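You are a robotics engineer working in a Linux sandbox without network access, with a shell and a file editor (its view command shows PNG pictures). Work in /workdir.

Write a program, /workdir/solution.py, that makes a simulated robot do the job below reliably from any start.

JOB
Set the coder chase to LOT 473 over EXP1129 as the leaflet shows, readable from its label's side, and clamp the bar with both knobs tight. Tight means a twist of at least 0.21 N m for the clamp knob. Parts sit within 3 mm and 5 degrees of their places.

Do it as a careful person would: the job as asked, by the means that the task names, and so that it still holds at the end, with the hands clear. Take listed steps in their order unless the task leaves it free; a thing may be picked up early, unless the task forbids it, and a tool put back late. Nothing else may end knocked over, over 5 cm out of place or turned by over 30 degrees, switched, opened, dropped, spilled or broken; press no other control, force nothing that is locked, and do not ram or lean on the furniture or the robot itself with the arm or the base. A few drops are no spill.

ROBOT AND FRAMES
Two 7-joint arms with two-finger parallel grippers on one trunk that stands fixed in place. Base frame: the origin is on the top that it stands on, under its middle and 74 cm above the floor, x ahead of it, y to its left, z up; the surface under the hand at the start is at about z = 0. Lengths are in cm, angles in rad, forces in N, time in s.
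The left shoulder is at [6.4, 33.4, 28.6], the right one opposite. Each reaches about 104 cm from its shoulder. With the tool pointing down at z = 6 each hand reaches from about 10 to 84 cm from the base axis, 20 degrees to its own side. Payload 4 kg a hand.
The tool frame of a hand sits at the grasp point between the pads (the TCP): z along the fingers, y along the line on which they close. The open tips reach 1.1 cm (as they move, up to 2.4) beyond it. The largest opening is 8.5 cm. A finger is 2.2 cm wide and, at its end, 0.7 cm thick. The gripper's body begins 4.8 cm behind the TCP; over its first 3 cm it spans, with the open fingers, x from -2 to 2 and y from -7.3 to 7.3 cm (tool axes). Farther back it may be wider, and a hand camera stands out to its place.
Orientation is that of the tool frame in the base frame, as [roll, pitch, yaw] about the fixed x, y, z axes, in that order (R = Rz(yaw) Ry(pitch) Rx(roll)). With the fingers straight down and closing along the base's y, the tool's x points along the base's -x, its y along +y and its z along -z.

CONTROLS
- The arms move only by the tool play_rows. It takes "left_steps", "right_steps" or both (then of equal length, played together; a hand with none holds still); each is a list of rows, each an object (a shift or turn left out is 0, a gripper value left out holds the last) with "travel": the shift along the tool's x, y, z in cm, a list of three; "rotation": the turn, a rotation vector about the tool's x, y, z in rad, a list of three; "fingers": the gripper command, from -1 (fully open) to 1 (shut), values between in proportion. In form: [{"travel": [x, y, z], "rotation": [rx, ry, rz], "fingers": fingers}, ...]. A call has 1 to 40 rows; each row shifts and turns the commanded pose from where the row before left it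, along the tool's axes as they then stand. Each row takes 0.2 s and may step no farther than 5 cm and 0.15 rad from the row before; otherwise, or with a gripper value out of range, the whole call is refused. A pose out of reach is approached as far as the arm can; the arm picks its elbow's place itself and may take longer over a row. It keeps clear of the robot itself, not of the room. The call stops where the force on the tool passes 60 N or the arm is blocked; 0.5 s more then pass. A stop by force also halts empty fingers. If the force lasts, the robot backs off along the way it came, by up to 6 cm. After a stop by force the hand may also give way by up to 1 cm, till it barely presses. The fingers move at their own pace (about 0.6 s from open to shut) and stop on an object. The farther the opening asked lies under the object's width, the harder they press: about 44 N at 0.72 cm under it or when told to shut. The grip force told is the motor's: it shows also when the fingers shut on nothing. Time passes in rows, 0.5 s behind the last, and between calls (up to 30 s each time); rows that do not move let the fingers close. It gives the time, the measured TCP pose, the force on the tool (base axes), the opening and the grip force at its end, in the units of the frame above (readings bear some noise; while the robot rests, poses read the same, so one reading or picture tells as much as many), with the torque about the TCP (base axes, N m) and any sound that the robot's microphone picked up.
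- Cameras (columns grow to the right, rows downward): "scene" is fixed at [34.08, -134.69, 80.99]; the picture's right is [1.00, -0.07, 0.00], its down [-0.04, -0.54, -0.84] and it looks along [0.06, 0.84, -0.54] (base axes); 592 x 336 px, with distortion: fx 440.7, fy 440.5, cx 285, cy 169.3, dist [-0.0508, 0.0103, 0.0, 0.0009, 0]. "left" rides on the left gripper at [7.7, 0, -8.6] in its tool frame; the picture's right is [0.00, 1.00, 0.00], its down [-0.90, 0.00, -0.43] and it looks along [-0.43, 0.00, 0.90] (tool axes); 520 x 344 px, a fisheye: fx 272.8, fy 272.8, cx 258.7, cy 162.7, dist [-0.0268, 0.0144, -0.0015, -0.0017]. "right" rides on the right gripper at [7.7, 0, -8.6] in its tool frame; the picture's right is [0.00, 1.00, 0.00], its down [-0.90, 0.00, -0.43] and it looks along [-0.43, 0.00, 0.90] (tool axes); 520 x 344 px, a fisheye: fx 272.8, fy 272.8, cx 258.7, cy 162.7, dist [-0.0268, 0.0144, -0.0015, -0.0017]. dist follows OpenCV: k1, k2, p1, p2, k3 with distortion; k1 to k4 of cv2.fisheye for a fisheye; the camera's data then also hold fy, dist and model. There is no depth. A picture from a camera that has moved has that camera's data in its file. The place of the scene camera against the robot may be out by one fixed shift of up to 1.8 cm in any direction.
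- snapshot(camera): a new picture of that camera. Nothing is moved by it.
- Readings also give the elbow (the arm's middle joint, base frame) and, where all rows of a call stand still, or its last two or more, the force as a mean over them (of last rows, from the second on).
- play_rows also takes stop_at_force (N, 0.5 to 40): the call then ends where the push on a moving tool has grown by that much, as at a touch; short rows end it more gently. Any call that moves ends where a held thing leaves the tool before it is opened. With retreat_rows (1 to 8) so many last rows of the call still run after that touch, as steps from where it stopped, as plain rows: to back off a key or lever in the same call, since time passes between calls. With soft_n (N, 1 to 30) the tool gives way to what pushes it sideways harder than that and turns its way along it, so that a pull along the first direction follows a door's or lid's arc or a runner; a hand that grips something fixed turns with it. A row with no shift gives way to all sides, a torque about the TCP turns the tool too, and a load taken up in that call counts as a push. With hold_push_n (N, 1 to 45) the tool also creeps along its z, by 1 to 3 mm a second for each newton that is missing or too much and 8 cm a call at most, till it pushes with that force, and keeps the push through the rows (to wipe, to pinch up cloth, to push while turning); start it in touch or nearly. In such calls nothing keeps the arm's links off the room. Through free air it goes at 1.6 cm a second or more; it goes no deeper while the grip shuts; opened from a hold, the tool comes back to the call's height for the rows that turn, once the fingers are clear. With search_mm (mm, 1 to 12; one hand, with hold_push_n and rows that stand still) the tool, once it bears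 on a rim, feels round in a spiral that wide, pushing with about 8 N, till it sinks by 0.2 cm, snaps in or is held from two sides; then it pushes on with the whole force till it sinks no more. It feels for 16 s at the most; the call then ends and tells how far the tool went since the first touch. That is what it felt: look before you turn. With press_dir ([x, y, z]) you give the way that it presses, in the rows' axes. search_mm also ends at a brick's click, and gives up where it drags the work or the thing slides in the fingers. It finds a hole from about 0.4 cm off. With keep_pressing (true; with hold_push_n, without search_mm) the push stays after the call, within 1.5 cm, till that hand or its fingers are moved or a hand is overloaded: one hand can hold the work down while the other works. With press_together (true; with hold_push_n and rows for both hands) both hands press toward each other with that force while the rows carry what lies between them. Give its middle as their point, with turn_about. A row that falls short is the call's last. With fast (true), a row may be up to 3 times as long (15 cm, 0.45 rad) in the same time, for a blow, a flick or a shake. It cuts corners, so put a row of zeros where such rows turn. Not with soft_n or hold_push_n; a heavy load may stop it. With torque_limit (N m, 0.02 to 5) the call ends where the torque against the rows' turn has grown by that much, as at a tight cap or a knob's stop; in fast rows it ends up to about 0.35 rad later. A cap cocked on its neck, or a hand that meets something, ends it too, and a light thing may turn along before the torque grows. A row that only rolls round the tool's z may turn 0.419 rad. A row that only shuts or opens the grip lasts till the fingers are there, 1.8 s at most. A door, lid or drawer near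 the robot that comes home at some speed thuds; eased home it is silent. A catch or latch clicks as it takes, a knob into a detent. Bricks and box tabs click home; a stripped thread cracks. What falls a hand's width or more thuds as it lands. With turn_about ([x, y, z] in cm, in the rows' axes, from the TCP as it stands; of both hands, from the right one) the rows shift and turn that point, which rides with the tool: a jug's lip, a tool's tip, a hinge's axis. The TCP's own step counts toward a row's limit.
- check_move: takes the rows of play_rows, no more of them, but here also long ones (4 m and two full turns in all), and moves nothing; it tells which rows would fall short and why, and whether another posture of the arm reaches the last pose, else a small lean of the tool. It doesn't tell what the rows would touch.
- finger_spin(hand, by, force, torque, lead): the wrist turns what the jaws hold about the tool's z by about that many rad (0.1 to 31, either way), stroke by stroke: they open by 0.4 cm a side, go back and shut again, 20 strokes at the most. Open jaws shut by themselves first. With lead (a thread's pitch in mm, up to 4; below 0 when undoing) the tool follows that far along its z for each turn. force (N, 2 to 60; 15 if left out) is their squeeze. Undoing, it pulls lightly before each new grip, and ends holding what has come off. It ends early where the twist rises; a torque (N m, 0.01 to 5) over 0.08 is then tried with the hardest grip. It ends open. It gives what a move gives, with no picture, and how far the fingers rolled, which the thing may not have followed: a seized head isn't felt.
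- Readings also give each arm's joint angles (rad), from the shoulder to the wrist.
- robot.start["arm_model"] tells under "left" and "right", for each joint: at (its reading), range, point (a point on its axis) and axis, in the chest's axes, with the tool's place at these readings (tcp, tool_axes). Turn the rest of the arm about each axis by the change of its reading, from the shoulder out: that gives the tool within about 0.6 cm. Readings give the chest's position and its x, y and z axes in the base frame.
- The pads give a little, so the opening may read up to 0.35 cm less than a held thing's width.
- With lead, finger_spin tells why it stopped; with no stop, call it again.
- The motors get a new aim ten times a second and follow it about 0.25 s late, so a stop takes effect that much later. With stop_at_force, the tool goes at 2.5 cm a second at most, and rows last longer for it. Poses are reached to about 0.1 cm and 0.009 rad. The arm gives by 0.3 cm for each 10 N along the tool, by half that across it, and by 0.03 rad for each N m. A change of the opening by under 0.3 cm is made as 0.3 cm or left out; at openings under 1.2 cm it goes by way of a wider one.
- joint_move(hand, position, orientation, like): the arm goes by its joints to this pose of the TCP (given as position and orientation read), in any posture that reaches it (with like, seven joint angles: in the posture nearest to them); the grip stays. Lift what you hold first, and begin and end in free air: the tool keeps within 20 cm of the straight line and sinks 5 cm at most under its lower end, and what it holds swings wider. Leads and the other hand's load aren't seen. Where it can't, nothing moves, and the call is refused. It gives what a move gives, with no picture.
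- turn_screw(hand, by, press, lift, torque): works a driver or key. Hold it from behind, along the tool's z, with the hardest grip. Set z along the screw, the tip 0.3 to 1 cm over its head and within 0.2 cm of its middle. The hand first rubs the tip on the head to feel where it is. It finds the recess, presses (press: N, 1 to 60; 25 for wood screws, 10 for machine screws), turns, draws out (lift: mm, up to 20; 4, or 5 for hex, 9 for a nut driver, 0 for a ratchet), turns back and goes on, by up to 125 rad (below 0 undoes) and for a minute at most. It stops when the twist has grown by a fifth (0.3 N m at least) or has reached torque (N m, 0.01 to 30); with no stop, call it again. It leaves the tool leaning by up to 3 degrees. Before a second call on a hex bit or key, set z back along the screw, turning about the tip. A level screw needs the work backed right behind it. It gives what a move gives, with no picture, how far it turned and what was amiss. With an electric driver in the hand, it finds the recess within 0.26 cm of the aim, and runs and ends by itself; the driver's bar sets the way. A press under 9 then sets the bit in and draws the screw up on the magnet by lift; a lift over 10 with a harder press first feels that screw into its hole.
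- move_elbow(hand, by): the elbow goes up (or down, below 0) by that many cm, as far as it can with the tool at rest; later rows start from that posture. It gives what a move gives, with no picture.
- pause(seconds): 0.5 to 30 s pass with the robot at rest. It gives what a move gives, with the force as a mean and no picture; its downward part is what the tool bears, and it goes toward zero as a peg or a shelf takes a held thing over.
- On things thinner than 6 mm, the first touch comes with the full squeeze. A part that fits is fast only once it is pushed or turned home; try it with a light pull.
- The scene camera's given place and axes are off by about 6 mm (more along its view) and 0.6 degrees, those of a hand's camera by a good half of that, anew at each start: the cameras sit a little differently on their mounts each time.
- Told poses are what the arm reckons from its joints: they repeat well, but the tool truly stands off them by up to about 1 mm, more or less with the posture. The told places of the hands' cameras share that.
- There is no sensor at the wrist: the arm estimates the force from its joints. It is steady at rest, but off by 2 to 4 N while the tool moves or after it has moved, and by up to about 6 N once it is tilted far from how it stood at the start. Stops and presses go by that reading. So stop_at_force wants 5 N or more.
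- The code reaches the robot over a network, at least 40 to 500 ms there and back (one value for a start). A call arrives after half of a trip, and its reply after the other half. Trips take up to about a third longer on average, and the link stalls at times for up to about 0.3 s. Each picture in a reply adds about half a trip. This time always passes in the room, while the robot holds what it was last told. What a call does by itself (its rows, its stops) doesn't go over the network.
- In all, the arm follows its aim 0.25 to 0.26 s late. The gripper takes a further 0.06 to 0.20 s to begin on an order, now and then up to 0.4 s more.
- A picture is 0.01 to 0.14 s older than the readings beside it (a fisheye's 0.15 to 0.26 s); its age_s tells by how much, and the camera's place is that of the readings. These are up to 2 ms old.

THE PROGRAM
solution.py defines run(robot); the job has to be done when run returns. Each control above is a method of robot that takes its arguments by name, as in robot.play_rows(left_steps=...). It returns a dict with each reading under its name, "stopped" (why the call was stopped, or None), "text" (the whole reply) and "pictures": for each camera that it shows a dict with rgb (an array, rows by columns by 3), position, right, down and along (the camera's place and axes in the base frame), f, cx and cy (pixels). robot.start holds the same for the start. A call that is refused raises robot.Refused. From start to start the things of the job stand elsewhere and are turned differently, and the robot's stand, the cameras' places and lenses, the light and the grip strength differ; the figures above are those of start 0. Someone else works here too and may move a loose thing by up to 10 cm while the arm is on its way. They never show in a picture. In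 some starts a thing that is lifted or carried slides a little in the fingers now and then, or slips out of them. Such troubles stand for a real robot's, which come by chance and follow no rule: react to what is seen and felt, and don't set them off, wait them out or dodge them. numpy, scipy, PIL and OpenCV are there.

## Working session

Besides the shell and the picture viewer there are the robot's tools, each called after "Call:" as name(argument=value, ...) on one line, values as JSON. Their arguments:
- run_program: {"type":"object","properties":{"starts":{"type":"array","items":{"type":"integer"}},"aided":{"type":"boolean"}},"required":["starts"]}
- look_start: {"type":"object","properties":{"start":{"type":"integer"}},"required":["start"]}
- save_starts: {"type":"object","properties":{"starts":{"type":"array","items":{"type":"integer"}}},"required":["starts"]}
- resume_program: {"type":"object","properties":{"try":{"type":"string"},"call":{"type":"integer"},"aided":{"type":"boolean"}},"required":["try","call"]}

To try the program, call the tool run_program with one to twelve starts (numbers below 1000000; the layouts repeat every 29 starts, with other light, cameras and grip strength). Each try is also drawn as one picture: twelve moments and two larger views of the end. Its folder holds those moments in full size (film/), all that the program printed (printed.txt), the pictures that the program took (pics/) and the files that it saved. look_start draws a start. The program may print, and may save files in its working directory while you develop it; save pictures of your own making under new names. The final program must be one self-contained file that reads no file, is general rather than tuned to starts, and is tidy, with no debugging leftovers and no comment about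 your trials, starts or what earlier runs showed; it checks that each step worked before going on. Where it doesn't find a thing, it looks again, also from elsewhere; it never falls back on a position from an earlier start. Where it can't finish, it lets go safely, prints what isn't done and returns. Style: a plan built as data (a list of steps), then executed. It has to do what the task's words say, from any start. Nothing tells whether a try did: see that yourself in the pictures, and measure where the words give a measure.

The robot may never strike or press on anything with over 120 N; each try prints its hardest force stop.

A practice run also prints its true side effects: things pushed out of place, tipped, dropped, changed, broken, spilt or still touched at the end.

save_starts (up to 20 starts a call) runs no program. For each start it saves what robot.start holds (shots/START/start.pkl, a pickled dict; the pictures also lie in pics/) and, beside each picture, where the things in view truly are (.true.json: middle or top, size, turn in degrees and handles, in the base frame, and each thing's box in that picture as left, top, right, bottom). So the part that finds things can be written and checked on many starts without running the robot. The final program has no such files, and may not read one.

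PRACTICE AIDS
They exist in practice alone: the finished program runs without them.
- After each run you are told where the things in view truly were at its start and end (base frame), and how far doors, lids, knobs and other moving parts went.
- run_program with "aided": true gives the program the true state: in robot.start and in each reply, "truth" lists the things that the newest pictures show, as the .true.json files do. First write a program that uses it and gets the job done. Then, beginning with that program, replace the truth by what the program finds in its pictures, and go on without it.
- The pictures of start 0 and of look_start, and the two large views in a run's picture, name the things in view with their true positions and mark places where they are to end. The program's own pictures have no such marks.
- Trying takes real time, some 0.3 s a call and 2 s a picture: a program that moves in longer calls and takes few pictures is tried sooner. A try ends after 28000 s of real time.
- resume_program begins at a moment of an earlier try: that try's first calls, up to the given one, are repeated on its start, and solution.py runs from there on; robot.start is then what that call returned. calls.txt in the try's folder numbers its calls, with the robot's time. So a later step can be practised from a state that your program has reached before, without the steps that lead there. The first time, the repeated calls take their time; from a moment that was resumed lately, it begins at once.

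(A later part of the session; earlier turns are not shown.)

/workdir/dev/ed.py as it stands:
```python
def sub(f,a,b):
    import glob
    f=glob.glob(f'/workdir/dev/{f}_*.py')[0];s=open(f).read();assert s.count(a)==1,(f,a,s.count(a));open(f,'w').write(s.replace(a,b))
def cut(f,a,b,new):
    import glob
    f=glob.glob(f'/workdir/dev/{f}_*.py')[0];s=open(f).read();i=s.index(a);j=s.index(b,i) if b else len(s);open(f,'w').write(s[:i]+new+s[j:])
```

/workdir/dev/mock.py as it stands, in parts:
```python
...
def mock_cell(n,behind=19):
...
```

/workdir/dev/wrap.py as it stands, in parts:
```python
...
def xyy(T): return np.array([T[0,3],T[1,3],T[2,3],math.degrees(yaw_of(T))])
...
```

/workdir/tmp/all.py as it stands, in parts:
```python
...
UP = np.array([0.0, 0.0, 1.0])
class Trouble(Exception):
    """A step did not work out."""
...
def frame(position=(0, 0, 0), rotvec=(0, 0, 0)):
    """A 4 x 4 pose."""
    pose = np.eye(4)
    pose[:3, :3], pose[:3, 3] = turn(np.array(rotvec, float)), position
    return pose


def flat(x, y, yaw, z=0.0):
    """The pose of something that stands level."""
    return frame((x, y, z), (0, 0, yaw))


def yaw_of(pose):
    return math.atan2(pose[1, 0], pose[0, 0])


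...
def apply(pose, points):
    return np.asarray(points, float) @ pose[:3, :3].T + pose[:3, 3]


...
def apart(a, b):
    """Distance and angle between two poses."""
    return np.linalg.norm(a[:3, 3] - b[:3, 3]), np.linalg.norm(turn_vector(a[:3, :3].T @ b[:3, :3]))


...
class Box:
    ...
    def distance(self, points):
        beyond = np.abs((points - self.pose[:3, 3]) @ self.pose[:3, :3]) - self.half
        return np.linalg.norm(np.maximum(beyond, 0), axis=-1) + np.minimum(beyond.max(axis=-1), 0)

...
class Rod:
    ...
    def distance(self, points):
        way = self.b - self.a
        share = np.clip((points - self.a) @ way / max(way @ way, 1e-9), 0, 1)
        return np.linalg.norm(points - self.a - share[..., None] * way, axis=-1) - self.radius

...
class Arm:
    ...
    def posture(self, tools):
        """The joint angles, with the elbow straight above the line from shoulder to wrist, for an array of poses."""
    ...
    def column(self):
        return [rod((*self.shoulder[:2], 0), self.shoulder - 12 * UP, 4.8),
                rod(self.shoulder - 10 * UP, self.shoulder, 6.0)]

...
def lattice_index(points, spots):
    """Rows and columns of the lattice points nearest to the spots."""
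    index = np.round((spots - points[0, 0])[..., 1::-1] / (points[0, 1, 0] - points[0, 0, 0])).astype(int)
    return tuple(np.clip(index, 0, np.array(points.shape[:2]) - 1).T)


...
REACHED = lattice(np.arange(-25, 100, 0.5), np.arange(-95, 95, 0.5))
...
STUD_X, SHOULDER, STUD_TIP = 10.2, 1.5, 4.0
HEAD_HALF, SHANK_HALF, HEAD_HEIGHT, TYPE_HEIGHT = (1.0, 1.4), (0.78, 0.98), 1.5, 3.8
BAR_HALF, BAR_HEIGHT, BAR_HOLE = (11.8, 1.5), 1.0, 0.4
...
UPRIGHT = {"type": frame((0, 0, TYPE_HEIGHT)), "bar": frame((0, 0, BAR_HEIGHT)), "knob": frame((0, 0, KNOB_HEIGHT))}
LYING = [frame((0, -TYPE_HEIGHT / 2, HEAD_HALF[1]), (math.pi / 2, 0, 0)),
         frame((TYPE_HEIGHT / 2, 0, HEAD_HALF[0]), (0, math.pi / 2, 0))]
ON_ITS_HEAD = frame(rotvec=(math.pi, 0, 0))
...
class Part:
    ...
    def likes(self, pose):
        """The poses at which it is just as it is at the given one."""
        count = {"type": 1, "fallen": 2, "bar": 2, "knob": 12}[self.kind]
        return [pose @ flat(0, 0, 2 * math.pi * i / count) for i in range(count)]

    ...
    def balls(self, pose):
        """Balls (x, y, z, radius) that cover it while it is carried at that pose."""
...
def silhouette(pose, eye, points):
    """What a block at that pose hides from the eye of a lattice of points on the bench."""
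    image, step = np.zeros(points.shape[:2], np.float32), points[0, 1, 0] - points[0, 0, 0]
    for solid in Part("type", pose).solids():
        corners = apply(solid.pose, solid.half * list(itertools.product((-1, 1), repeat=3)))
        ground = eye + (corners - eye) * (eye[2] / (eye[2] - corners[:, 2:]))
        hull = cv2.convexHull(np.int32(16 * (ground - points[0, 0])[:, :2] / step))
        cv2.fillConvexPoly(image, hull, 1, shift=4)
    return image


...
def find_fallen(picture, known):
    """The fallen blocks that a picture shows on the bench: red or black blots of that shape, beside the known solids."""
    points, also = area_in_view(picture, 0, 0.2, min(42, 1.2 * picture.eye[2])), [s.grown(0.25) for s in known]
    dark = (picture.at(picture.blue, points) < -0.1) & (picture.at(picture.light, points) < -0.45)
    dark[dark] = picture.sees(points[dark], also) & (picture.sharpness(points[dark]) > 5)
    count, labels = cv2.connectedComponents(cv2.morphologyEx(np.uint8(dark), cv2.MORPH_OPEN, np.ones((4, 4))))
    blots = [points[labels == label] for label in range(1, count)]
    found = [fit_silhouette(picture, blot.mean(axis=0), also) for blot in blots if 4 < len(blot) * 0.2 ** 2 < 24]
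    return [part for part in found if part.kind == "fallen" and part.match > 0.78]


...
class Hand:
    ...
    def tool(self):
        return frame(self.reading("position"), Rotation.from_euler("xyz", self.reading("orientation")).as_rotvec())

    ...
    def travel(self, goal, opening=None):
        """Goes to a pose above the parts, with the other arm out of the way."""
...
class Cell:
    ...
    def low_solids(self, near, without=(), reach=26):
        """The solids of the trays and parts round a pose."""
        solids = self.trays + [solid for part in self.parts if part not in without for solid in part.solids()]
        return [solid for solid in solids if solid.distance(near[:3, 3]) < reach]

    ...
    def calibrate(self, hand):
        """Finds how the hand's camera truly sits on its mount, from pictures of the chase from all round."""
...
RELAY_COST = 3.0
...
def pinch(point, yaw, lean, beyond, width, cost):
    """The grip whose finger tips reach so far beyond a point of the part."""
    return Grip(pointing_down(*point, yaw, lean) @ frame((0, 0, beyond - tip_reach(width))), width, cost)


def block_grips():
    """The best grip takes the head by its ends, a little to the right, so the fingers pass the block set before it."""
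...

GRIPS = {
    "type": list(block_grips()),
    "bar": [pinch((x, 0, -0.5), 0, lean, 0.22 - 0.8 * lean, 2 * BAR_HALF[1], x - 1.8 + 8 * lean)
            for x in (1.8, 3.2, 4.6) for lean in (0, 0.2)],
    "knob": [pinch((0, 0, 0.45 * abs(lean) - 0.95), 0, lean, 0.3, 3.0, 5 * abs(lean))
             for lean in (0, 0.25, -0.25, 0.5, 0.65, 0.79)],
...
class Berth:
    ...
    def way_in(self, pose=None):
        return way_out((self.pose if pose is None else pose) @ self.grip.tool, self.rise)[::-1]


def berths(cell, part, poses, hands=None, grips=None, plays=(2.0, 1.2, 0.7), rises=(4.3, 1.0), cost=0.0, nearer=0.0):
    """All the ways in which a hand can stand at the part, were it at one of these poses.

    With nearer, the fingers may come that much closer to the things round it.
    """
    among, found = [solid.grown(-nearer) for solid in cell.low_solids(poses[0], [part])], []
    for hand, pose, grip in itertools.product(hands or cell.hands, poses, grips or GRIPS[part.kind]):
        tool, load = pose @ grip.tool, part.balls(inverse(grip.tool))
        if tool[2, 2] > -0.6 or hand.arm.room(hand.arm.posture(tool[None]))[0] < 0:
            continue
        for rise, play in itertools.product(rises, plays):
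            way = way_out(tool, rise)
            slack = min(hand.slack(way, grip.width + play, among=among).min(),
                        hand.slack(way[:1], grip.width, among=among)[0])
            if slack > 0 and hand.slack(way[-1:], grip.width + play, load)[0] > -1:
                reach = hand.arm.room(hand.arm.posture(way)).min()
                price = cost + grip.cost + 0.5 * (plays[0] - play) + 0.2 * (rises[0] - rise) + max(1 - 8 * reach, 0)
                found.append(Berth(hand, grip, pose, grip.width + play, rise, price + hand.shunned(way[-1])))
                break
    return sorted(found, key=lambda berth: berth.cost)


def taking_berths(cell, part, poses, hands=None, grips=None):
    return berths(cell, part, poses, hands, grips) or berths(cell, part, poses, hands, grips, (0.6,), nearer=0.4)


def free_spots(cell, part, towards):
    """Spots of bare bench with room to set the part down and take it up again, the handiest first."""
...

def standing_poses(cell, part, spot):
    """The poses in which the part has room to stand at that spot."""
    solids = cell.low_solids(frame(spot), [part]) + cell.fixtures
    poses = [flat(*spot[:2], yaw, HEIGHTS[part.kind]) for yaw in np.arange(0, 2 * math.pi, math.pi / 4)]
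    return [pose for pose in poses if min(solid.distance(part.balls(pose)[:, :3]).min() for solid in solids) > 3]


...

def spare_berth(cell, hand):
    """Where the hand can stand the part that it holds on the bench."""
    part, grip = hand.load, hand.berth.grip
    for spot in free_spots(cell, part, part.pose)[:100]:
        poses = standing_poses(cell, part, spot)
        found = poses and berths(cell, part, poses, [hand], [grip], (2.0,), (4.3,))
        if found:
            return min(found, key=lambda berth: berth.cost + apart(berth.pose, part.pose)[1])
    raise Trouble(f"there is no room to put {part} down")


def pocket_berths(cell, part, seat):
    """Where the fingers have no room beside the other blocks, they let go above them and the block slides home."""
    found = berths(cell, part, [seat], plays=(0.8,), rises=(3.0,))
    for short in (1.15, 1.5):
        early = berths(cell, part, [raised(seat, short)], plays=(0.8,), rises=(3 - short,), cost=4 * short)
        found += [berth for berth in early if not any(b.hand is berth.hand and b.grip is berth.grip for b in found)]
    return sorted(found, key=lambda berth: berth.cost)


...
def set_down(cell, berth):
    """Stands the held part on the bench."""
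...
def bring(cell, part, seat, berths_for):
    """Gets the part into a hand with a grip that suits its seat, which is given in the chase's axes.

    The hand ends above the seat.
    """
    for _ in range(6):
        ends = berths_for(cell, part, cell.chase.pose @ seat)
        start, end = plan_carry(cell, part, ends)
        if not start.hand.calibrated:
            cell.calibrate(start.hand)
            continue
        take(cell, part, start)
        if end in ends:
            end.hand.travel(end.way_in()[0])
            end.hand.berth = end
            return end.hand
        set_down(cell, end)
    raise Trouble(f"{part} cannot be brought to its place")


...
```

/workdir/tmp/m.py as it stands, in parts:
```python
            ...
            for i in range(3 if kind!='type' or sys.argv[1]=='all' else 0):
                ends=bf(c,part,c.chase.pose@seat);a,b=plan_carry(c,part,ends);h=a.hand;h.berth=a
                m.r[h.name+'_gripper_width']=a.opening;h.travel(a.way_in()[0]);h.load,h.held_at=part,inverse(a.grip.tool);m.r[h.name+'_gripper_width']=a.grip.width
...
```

```bash
cd /workdir; cat > tmp/e.py <<'E'
exec(open('/workdir/dev/ed.py').read())
sub('p5','(1.0, 1.4), (0.78, 0.98), 1.5','(1.0, 1.4), (0.75, 0.95), 1.5')
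sub('p5','corners = apply(solid.pose, solid.half * list(itertools.product((-1, 1), repeat=3)))','corners = apply(solid.pose, (solid.half - 0.05) * list(itertools.product((-1, 1), repeat=3)))')
sub('p5','part.match > 0.78]','part.match > 0.8]')
# grips
sub('p8','''

GRIPS = {
    "type": list(block_grips()),
''','''

def fallen_grips():
    """Aslant, a lying block can be stood up and one on its head laid down; other grips only get it to a better place."""
    for quarter, side in itertools.product(range(4), (1, -1)):
        yaw, across = quarter * math.pi / 2, 1 - quarter % 2
        for lean, cost in ((0.79, 0), (0.68, 0.3), (0.9, 0.3), (1.2, 1), (1.57, 1), (1.95, 1.2), (2.36, 1.5)):
            yield pinch((0, 0, -0.75), yaw, side * lean, -0.1, 2 * HEAD_HALF[across], cost)
        for lean, cost in ((2.36, 0), (2.75, 1)):
            yield pinch((0, 0, -2.7), yaw, side * lean, 0.1, 2 * SHANK_HALF[across], cost)
        for lean in (0, 0.5, -0.5):
            lengthways = pinch((0, 0, 0), side * math.pi / 2, lean, 0, TYPE_HEIGHT, 1.5 + abs(lean))
            lengthways.tool = flat(0, 0, yaw, -TYPE_HEIGHT / 2) @ frame(rotvec=(0, math.pi / 2, 0)) @ lengthways.tool
            yield lengthways


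GRIPS = {
    "type": list(block_grips()),
    "fallen": list(fallen_grips()),
''')
sub('p8','''def berths(cell, part''','''def from_above(pose, grip):
    return (pose @ grip.tool)[2, 2] < -0.6


def berths(cell, part''')
sub('p8','''        if tool[2, 2] > -0.6 or hand''','''        if not from_above(pose, grip) or hand''')
cut('p8','def standing_poses','def spare_berth','''def resting_poses(cell, part, spot, rest):
    """The poses in which the part has room to rest on that spot."""
    solids = cell.low_solids(frame(spot), [part]) + cell.fixtures
    poses = [flat(*spot[:2], yaw) @ rest for yaw in np.arange(0, 2 * math.pi, math.pi / 4)]
    return [pose for pose in poses if min(solid.distance(part.balls(pose)[:, :3]).min() for solid in solids) > 3]


def roomy_berths(cell, part, poses, hands=None, grips=None):
    return berths(cell, part, poses, hands, grips, (2.0,), (4.3,))


@dataclass
class Carry:
    """A hand takes a part at one berth and leaves it at another."""
    cost: float = math.inf
    take: Berth = None
    leave: Berth = None

    def or_cheaper(self, cell, take, leave, later=0.0):
        hand = take.hand
        spin = np.ptp(hand.arm.posture(np.array([take.pose, leave.pose]) @ take.grip.tool)[:, 6])
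        cost = take.cost + leave.cost + later + 0.4 * (hand is not cell.busy) + (not hand.calibrated) + 0.05 * spin
        return Carry(cost, take, leave) if cost < self.cost else self


def plan_relay(cell, part, takes, rest, towards, onward, best, fair):
    """The best carry so far, or a cheaper one to a free spot, where onward(pose) tells the cost of going on.

    The longer the search lasts, the more it settles for above a fair cost.
    """
    takes = [take for take in takes if from_above(rest, take.grip)][:6]
    for count, spot in enumerate(free_spots(cell, part, towards)[:150] if takes else ()):
        if best.cost < fair + count / 15:
            break
        for pose in resting_poses(cell, part, spot, rest):
            later = onward(pose) + RELAY_COST
            for take in takes if later < best.cost else ():
                for leave in roomy_berths(cell, part, [pose], [take.hand], [take.grip]):
                    best = best.or_cheaper(cell, take, leave, later)
    return best


def plan_carry(cell, part, ends):
    """How to carry the part to one of the ends, or to a free spot for a change of grip."""
    def onward(pose):
        return next((again.cost + end.cost for end in ends[:4]
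                     for again in roomy_berths(cell, part, part.likes(pose), [end.hand], [end.grip])), math.inf)

    takes, best = taking_berths(cell, part, part.likes(part.pose)), Carry()
    if not takes or not ends:
        raise Trouble(f"no hand has room to {'set' if takes else 'take'} {part}")
    for take, end in itertools.product(takes, ends):
        if take.hand is end.hand and take.grip is end.grip:
            best = best.or_cheaper(cell, take, end)
    fair = takes[0].cost + ends[0].cost + ends[0].grip.cost + RELAY_COST + 1.5
    best = plan_relay(cell, part, takes, UPRIGHT[part.kind], ends[0].pose, onward, best, fair)
    if best.take is None:
        raise Trouble(f"there is no way to carry {part}")
    return best


def plan_righting(cell, part):
    """How to stand a fallen block up or, failing that, to lay it where that can be done."""
    aslant = [grip for grip in GRIPS["fallen"] if from_above(UPRIGHT["type"], grip)]
    takes, best = taking_berths(cell, part, part.likes(part.pose)), Carry()
    for rest, grips in ((UPRIGHT["type"], GRIPS["type"][:1]), (LYING[0], aslant), (LYING[1], aslant)):
        def onward(pose):
            return min((berth.cost for berth in roomy_berths(cell, part, part.likes(pose), None, grips)),
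                       default=math.inf)
        best = plan_relay(cell, part, takes, rest, part.pose, onward, best, RELAY_COST + 4)
        if best.take is not None:
            return best
    raise Trouble(f"no hand has room to take {part}")


''')
cut('p8','def spare_berth','def pocket_berths','''def spare_berth(cell, hand):
    """Where the hand can put the part that it holds on the bench."""
    part, grip = hand.load, hand.berth.grip
    rest = next(rest for rest in (UPRIGHT.get(part.kind, UPRIGHT["type"]), *LYING, ON_ITS_HEAD,
                                  *(lying @ flat(0, 0, math.pi) for lying in LYING)) if from_above(rest, grip))
    for spot in free_spots(cell, part, part.pose)[:100]:
        poses = resting_poses(cell, part, spot, rest)
        found = poses and roomy_berths(cell, part, poses, [hand], [grip])
        if found:
            return min(found, key=lambda berth: berth.cost + apart(berth.pose, part.pose)[1])
    raise Trouble(f"there is no room to put {part} down")


''')
sub('p9','''        start, end = plan_carry(cell, part, ends)
        if not start.hand.calibrated:
            cell.calibrate(start.hand)
            continue
        take(cell, part, start)
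        if end in ends:
            end.hand.travel(end.way_in()[0])
            end.hand.berth = end
            return end.hand
        set_down(cell, end)''','''        carry = plan_carry(cell, part, ends)
        hand = carry.take.hand
        if not hand.calibrated:
            cell.calibrate(hand)
            continue
        take(cell, part, carry.take)
        if carry.leave in ends:
            hand.travel(carry.leave.way_in()[0])
            hand.berth = carry.leave
            return hand
        set_down(cell, carry.leave)''')
E
python3 tmp/e.py; sed -i 's/a,b=plan_carry(c,part,ends);/C=plan_carry(c,part,ends);a,b=C.take,C.leave;/' tmp/m.py; cat > tmp/mc.py <<'E'
exec(open('/workdir/dev/mock.py').read())
rng=np.random.default_rng(int(sys.argv[1]));N=int(sys.argv[2]);bad=collections.Counter();tot=collections.Counter()
for it in range(N):
    n=rng.integers(29);m,c=mock_cell(n);c.chase.pose[2,3]=2.7
    for h in c.hands: h.calibrated=True
    part=rng.choice([p for p in c.parts if p.kind=='type']);old=part.pose
    sol=[s for p in c.parts if p is not part for s in p.solids()]+c.trays+c.fixtures+[h.arm.column()[0] for h in c.hands]
    for k,rest in enumerate((UPRIGHT['type'],UPRIGHT['type'],LYING[rng.integers(2)],ON_ITS_HEAD)):
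        if k==3 and it%3: continue
        for _ in range(100):
            a=rng.uniform(0,7);d=rng.uniform(6,10);pose=flat(old[0,3]+d*math.cos(a),old[1,3]+d*math.sin(a),yaw_of(old) if k<2 else rng.uniform(0,7))@rest
            part.kind='type' if k<2 else 'fallen';B=part.balls(pose)
            if min((s.distance(B[:,:3])-B[:,3]).min() for s in sol)>(1.0 if k<2 else 0.2) and c.top[lattice_index(REACHED,pose[None,:3,3])][0]: break
        part.pose=pose;name=('stand','stand','lie','head')[k];tot[name]+=1;t=time.time()
        try:
            if k<2:
                if not taking_berths(c,part,[pose]): raise Trouble('take')
            else:
                C=plan_righting(c,part);up=C.leave.pose[2,2]>.9;tot[name+('^' if up else '>')]+=1
        except Trouble as e:
            bad[name]+=1;ds=[s.distance(pose[:3,3]*(1,1,0)+2*UP) for s in sol];j=int(np.argmin(ds));print(n,name,xyy(pose).round(),'near',round(ds[j],1),type(sol[j]).__name__,getattr(sol[j],'half',None),round(time.time()-t),flush=True)
print(bad,tot)
E
(python3 tmp/mc.py 1 110 > tmp/o1 2>&1 &  python3 tmp/mc.py 2 110 > tmp/o2 2>&1; wait); cat tmp/o1 tmp/o2
```

```text
1 lie [  5. -26.  27.] near 2.2 Box [1.   1.4  0.75] 1
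16 lie [ 5. -7. 26.] near 4.5 Rod None 1
Counter({'lie': 2}) Counter({'stand': 220, 'lie': 110, 'lie>': 60, 'lie^': 48, 'head': 37, 'head>': 37})
13 lie [ 13. -36.  40.] near 2.8 Rod None 1
26 head [  6. -20. 107.] near 2.1 Box [1.   1.4  0.75] 1
9 head [12. 13. 11.] near 1.7 Box [1.   1.4  0.75] 1
3 head [27.  3.  2.] near 1.5 Box [1.   1.4  0.75] 1
18 head [ -7.  14. -44.] near 8.3 Box [1.   1.4  0.75] 1
Counter({'head': 4, 'lie': 1}) Counter({'stand': 220, 'lie': 110, 'lie>': 61, 'lie^': 48, 'head': 37, 'head>': 33})
```

```bash
cd /workdir; ls dev tmp; wc -l dev/p*.py; cat dev/p0_head.py dev/p1_geom.py dev/p2_arm.py
```

```text
dev:
base.py
build.sh
ed.py
ex1.py
ex2.py
ex3.py
ex4.py
ex5.py
ex6.py
lg
load.py
mock.py
p0_head.py
p1_geom.py
p2_arm.py
p3_picture.py
p4_room.py
p5_parts.py
p6_hand.py
p7_cell.py
p8_grips.py
p9_job.py
wrap.py
x.py

tmp:
a.png
a.py
all.py
b.png
close.pkl
e.py
fal.py
g1.py
g2.py
g3.py
held.py
k018_start5.png
k019_start14.png
k019_start21.png
k019_start24.png
keep_solution.py
leaf.py
m.py
m0.png
m12.png
m18.png
m2.py
m24.png
m3.py
m6.png
mc.py
o1
o2
p5_old.py
post.py
r.py
rooms.pkl
s0_left.png
s0_right.png
s0_scene.png
signs.pkl
top.py
v.png
v.py
   18 dev/p0_head.py
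  121 dev/p1_geom.py
  135 dev/p2_arm.py
  284 dev/p3_picture.py
   78 dev/p4_room.py
  365 dev/p5_parts.py
  239 dev/p6_hand.py
  212 dev/p7_cell.py
  232 dev/p8_grips.py
  330 dev/p9_job.py
 2014 total
"""Set the coder chase to LOT 473 over EXP1129 and clamp the bar with both knobs.

Lengths are in cm, angles in rad, forces in N.  The job is the list PLAN at the end of this file.
"""
import collections
import contextlib
import copy
import heapq
import itertools
import math
from dataclasses import dataclass, field

import cv2
import numpy as np
from scipy.ndimage import map_coordinates
from scipy.optimize import least_squares, minimize
from scipy.spatial.transform import Rotation

# ---------------------------------------------------------------- geometry

UP = np.array([0.0, 0.0, 1.0])


class Trouble(Exception):
    """A step did not work out."""


def wrap(angle):
    return (angle + math.pi) % (2 * math.pi) - math.pi


def turn(rotvec):
    return Rotation.from_rotvec(rotvec).as_matrix()


def turn_vector(matrix):
    return Rotation.from_matrix(matrix).as_rotvec()


def frame(position=(0, 0, 0), rotvec=(0, 0, 0)):
    """A 4 x 4 pose."""
    pose = np.eye(4)
    pose[:3, :3], pose[:3, 3] = turn(np.array(rotvec, float)), position
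    return pose


def flat(x, y, yaw, z=0.0):
    """The pose of something that stands level."""
    return frame((x, y, z), (0, 0, yaw))


def yaw_of(pose):
    return math.atan2(pose[1, 0], pose[0, 0])


def inverse(pose):
    return np.linalg.inv(pose)


def apply(pose, points):
    return np.asarray(points, float) @ pose[:3, :3].T + pose[:3, 3]


def shifted(pose, shift):
    """The pose moved along the base axes."""
    return frame(shift) @ pose


def raised(pose, height):
    return shifted(pose, (0, 0, height))


def apart(a, b):
    """Distance and angle between two poses."""
    return np.linalg.norm(a[:3, 3] - b[:3, 3]), np.linalg.norm(turn_vector(a[:3, :3].T @ b[:3, :3]))


def between(a, b, share):
    """The pose part of the straight way from a to b."""
    step = inverse(a) @ b
    return a @ frame(step[:3, 3] * share, turn_vector(step[:3, :3]) * share)


def pointing_down(x, y, z, yaw, lean=0.0):
    """A tool pose with the camera toward yaw, leaning about the line on which the fingers close."""
    return flat(x, y, yaw, z) @ frame(rotvec=(math.pi, 0, 0)) @ frame(rotvec=(0, lean, 0))


@dataclass
class Box:
    pose: np.ndarray
    half: np.ndarray

    def grown(self, margin):
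        return Box(self.pose, self.half + margin)

    def distance(self, points):
        beyond = np.abs((points - self.pose[:3, 3]) @ self.pose[:3, :3]) - self.half
        return np.linalg.norm(np.maximum(beyond, 0), axis=-1) + np.minimum(beyond.max(axis=-1), 0)

    def hides(self, eye, points):
        """Whether the box lies between the eye and each point."""
        start = (eye - self.pose[:3, 3]) @ self.pose[:3, :3]
        way = (points - eye) @ self.pose[:3, :3]
        way = np.where(np.abs(way) < 1e-9, 1e-9, way)
        a, b = (-self.half - start) / way, (self.half - start) / way
        enter, leave = np.minimum(a, b).max(axis=-1), np.maximum(a, b).min(axis=-1)
        return (enter < leave) & (enter < 0.998) & (leave > 0)


def box(pose, low, high):
    """A box between two corners that are given in the axes of pose."""
    low, high = np.array(low, float), np.array(high, float)
    return Box(pose @ frame((low + high) / 2), (high - low) / 2)


@dataclass
class Rod:
    a: np.ndarray
    b: np.ndarray
    radius: float

    def distance(self, points):
        way = self.b - self.a
        share = np.clip((points - self.a) @ way / max(way @ way, 1e-9), 0, 1)
        return np.linalg.norm(points - self.a - share[..., None] * way, axis=-1) - self.radius

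    def hides(self, eye, points):
        sight, way, gap = points - eye, self.b - self.a, eye - self.a
        ss, sw, sg = (sight * sight).sum(-1), sight @ way, sight @ gap
        share = np.clip((ss * (way @ gap) - sw * sg) / np.maximum(ss * (way @ way) - sw * sw, 1e-9), 0, 1)
        along = np.clip((sw * share - sg) / ss, 0, 1)
        return self.distance(eye + along[..., None] * sight) < 0


def rod(a, b, radius):
    return Rod(np.array(a, float), np.array(b, float), radius)


# ---------------------------------------------------------------- the robot's body

FULL_OPENING = 8.5
MAST = [rod((0, 0, 9), (-16, 0, 74), 2.3), rod((-16, 0, 74), (-16, 0, 92), 3.0),
        rod((0, 0, 0), (0, 0, 4), 4.6), box(np.eye(4), (-11.5, -3.2, 8.5), (8.2, 3.2, 13))]
PALM = np.array([(0, 0, -9.5, 4.1), (0, 0, -13, 4.1), (0, 0, -17, 4.1), (0, 0, -21, 4.1), (0, 0, -26, 4.6),
                 (7.7, 0, -10.2, 2.4), (4.8, 0, -12, 1.6), (-4.4, 0, -11.5, 2.3),
                 (5.6, -3, -17, 2.3), (5.6, 0, -17, 2.3), (5.6, 3, -17, 2.3)])
JOINT_MARGINS = (0.1, 0.1, 0, 0.015, 0.1, 0.08, 0.1)
LEVERS = np.array([70, 70, 40, 55, 20, 35, 14])


def tip_reach(opening):
    """How far the finger tips stand beyond the TCP: they swing forward as they close."""
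    return math.sqrt(5.712 ** 2 - (min(opening, FULL_OPENING) / 2 - 0.49) ** 2) - 3.24


def hand_balls(opening):
    """Balls (x, y, z, radius) in the tool's axes that cover the hand."""
    tip, half, balls = tip_reach(opening), opening / 2, []
    for side in (-1, 1):
        balls += [(x, side * (half + 0.35), tip - back, 0.4) for x in (-0.75, 0, 0.75) for back in (0.4, 1.1)]
        balls += [(x, side * (half + 0.6), tip - 2.3, 0.8) for x in (-0.45, 0.45)]
        balls += [(0, side * (half + 1.2), tip - 4.6, 1.7), (0, side * (0.55 * half + 3.0), -5.5, 2.0)]
    return np.vstack([balls, PALM])


def finger_boxes(tool, opening):
    """What the fingers and their links cover in the hand's own pictures."""
    tip, half, boxes = tip_reach(opening), opening / 2, [box(tool, (-2.2, -4.5, -9), (2.2, 4.5, -4.6))]
    for side in (-1, 1):
        for width, inner, outer, near, far in ((1.2, -0.05, 0.9, 0.1, -1.5), (1.2, -0.05, 1.5, -1.5, -3.9),
                                               (2.0, -0.2, 3.6, -3.4, -9)):
            low, high = sorted((side * (half + inner), side * (half + outer)))
            boxes.append(box(tool, (-width, low, tip + far), (width, high, tip + near)))
    return boxes


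class Arm:
    """The links and joints of one arm."""

    def __init__(self, name, start):
        model = start["arm_model"][name]
        points, axes = np.array(model["point"]), np.array(model["axis"])
        tcp = np.array(model["tcp"])
        for j, angle in enumerate(model["at"]):
            back = turn(-axes[j] / np.linalg.norm(axes[j]) * angle)
            points[j + 1:] = (points[j + 1:] - points[j]) @ back.T + points[j]
            axes[j + 1:] = axes[j + 1:] @ back.T
            tcp = back @ (tcp - points[j]) + points[j]
        self.name = name
        self.signs = np.sign(axes.sum(axis=1))
        self.limits = np.array(model["range"])
        self.shoulder = np.array([*points[0, :2], points[1, 2]]) + start["chest position"]
        self.upper, self.fore = points[3, 2] - points[1, 2], points[5, 2] - points[3, 2]
        self.hand = tcp[2] - points[5, 2]

    def posture(self, tools):
        """The joint angles, with the elbow straight above the line from shoulder to wrist, for an array of poses."""
        way = tools[:, :3, 3] - self.hand * tools[:, :3, 2] - self.shoulder
        length, out = np.linalg.norm(way, axis=1), np.hypot(way[:, 0], way[:, 1])
        bend = (length ** 2 - self.upper ** 2 - self.fore ** 2) / (2 * self.upper * self.fore)
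        q = np.zeros((len(tools), 7))
        q[:, 0], q[:, 3] = np.arctan2(way[:, 1], way[:, 0]), np.arccos(np.clip(bend, -1, 1))
        q[:, 1] = np.arctan2(out, way[:, 2]) - np.arctan2(self.fore * np.sin(q[:, 3]),
                                                          self.upper + self.fore * np.cos(q[:, 3]))
        forearm = Rotation.from_euler("ZY", np.c_[q[:, 0], q[:, 1] + q[:, 3]]).as_matrix()
        rest = forearm.transpose(0, 2, 1) @ tools[:, :3, :3] * (-1, -1, 1)
        side = np.where(rest[:, 0, 2] < 0, -1, 1)
        q[:, 4] = np.arctan2(side * rest[:, 1, 2], side * rest[:, 0, 2])
        q[:, 5] = side * np.arccos(np.clip(rest[:, 2, 2], -1, 1))
        q[:, 6] = np.arctan2(side * rest[:, 2, 1], -side * rest[:, 2, 0])
        return q * self.signs

    def links(self, postures):
        """The tool poses, elbows and wrists for an array of joint angles."""
        q = postures * self.signs
        upper = Rotation.from_euler("ZYZ", q[:, :3]).as_matrix()
        fore = upper @ Rotation.from_rotvec(q[:, 3:4] * (0, 1, 0)).as_matrix()
        elbows = self.shoulder + self.upper * upper[:, :, 2]
        wrists = elbows + self.fore * fore[:, :, 2]
        tools = np.tile(np.eye(4), (len(q), 1, 1))
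        tools[:, :3, :3] = fore @ Rotation.from_euler("ZYZ", q[:, 4:]).as_matrix() * (-1, -1, 1)
        tools[:, :3, 3] = wrists + self.hand * tools[:, :3, 2]
        return tools, elbows, wrists

    def room(self, postures):
        """How far each posture keeps from the ends of the joints and from a stretched arm."""
        room = np.minimum(postures - self.limits[:, 0], self.limits[:, 1] - postures) - JOINT_MARGINS
        return np.minimum(room.min(axis=1), postures[:, 3] - 0.25)

    def link_balls(self, elbows, wrists):
        """Centres and radii of the balls that cover the upper arm and the forearm."""
        shares = np.linspace(0, 1, 7)[None, :, None]
        upper = self.shoulder + (elbows[:, None] - self.shoulder) * shares[:, 2:]
        fore = elbows[:, None] + (wrists - elbows)[:, None] * shares[:, 1:]
        return np.concatenate([upper, fore], axis=1), np.array([6, 6, 6, 6.5, 7, 6, 5.5, 5, 5, 5, 5.5])

    def column(self):
        return [rod((*self.shoulder[:2], 0), self.shoulder - 12 * UP, 4.8),
                rod(self.shoulder - 10 * UP, self.shoulder, 6.0)]

    def solids(self, tool, elbow):
        """The arm as it stands in the way of the other one, or of a camera."""
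        wrist = tool[:3, 3] - self.hand * tool[:3, 2]
        return self.column() + [rod(self.shoulder, elbow, 6.0), rod(elbow, wrist, 5.5),
                                rod(wrist, apply(tool, (0, 0, -10)), 5.0)]

    def polar(self, tool):
        """A tool pose as the wrist's bearing, distance and height, the hand's spin and its tilt."""
        way = tool[:3, 3] - self.hand * tool[:3, 2] - self.shoulder
        bearing = math.atan2(way[1], way[0])
        axes = turn(-bearing * UP) @ tool[:3, :3]
        pivot = np.cross(-UP, axes[:, 2])
        tilt = pivot * math.acos(np.clip(-axes[2, 2], -1, 1)) / max(np.linalg.norm(pivot), 1e-9)
        return np.array([bearing, math.hypot(*way[:2]), way[2], yaw_of(turn(-tilt) @ axes), *tilt[:2]])

    def from_polar(self, values):
        """The tool poses for an array of polar values."""
        bearing, out, height, spin = values[:, :4].T
        zero = np.zeros(len(values))
        axes = (Rotation.from_rotvec(np.c_[zero, zero, bearing]) * Rotation.from_rotvec(np.c_[values[:, 4:], zero])
                * Rotation.from_rotvec(np.c_[zero, zero, spin])).as_matrix() * (1, -1, -1)
        tools = np.tile(np.eye(4), (len(values), 1, 1))
        tools[:, :3, :3] = axes
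        tools[:, :3, 3] = (self.shoulder + np.c_[out * np.cos(bearing), out * np.sin(bearing), height]
                           + self.hand * axes[:, :, 2])
        return tools


def sweep(a, b):
    """Postures, close together, on the joints' straight way from a to b."""
    return np.linspace(a, b, int(np.linalg.norm((b - a) * LEVERS) / 2) + 2)
```

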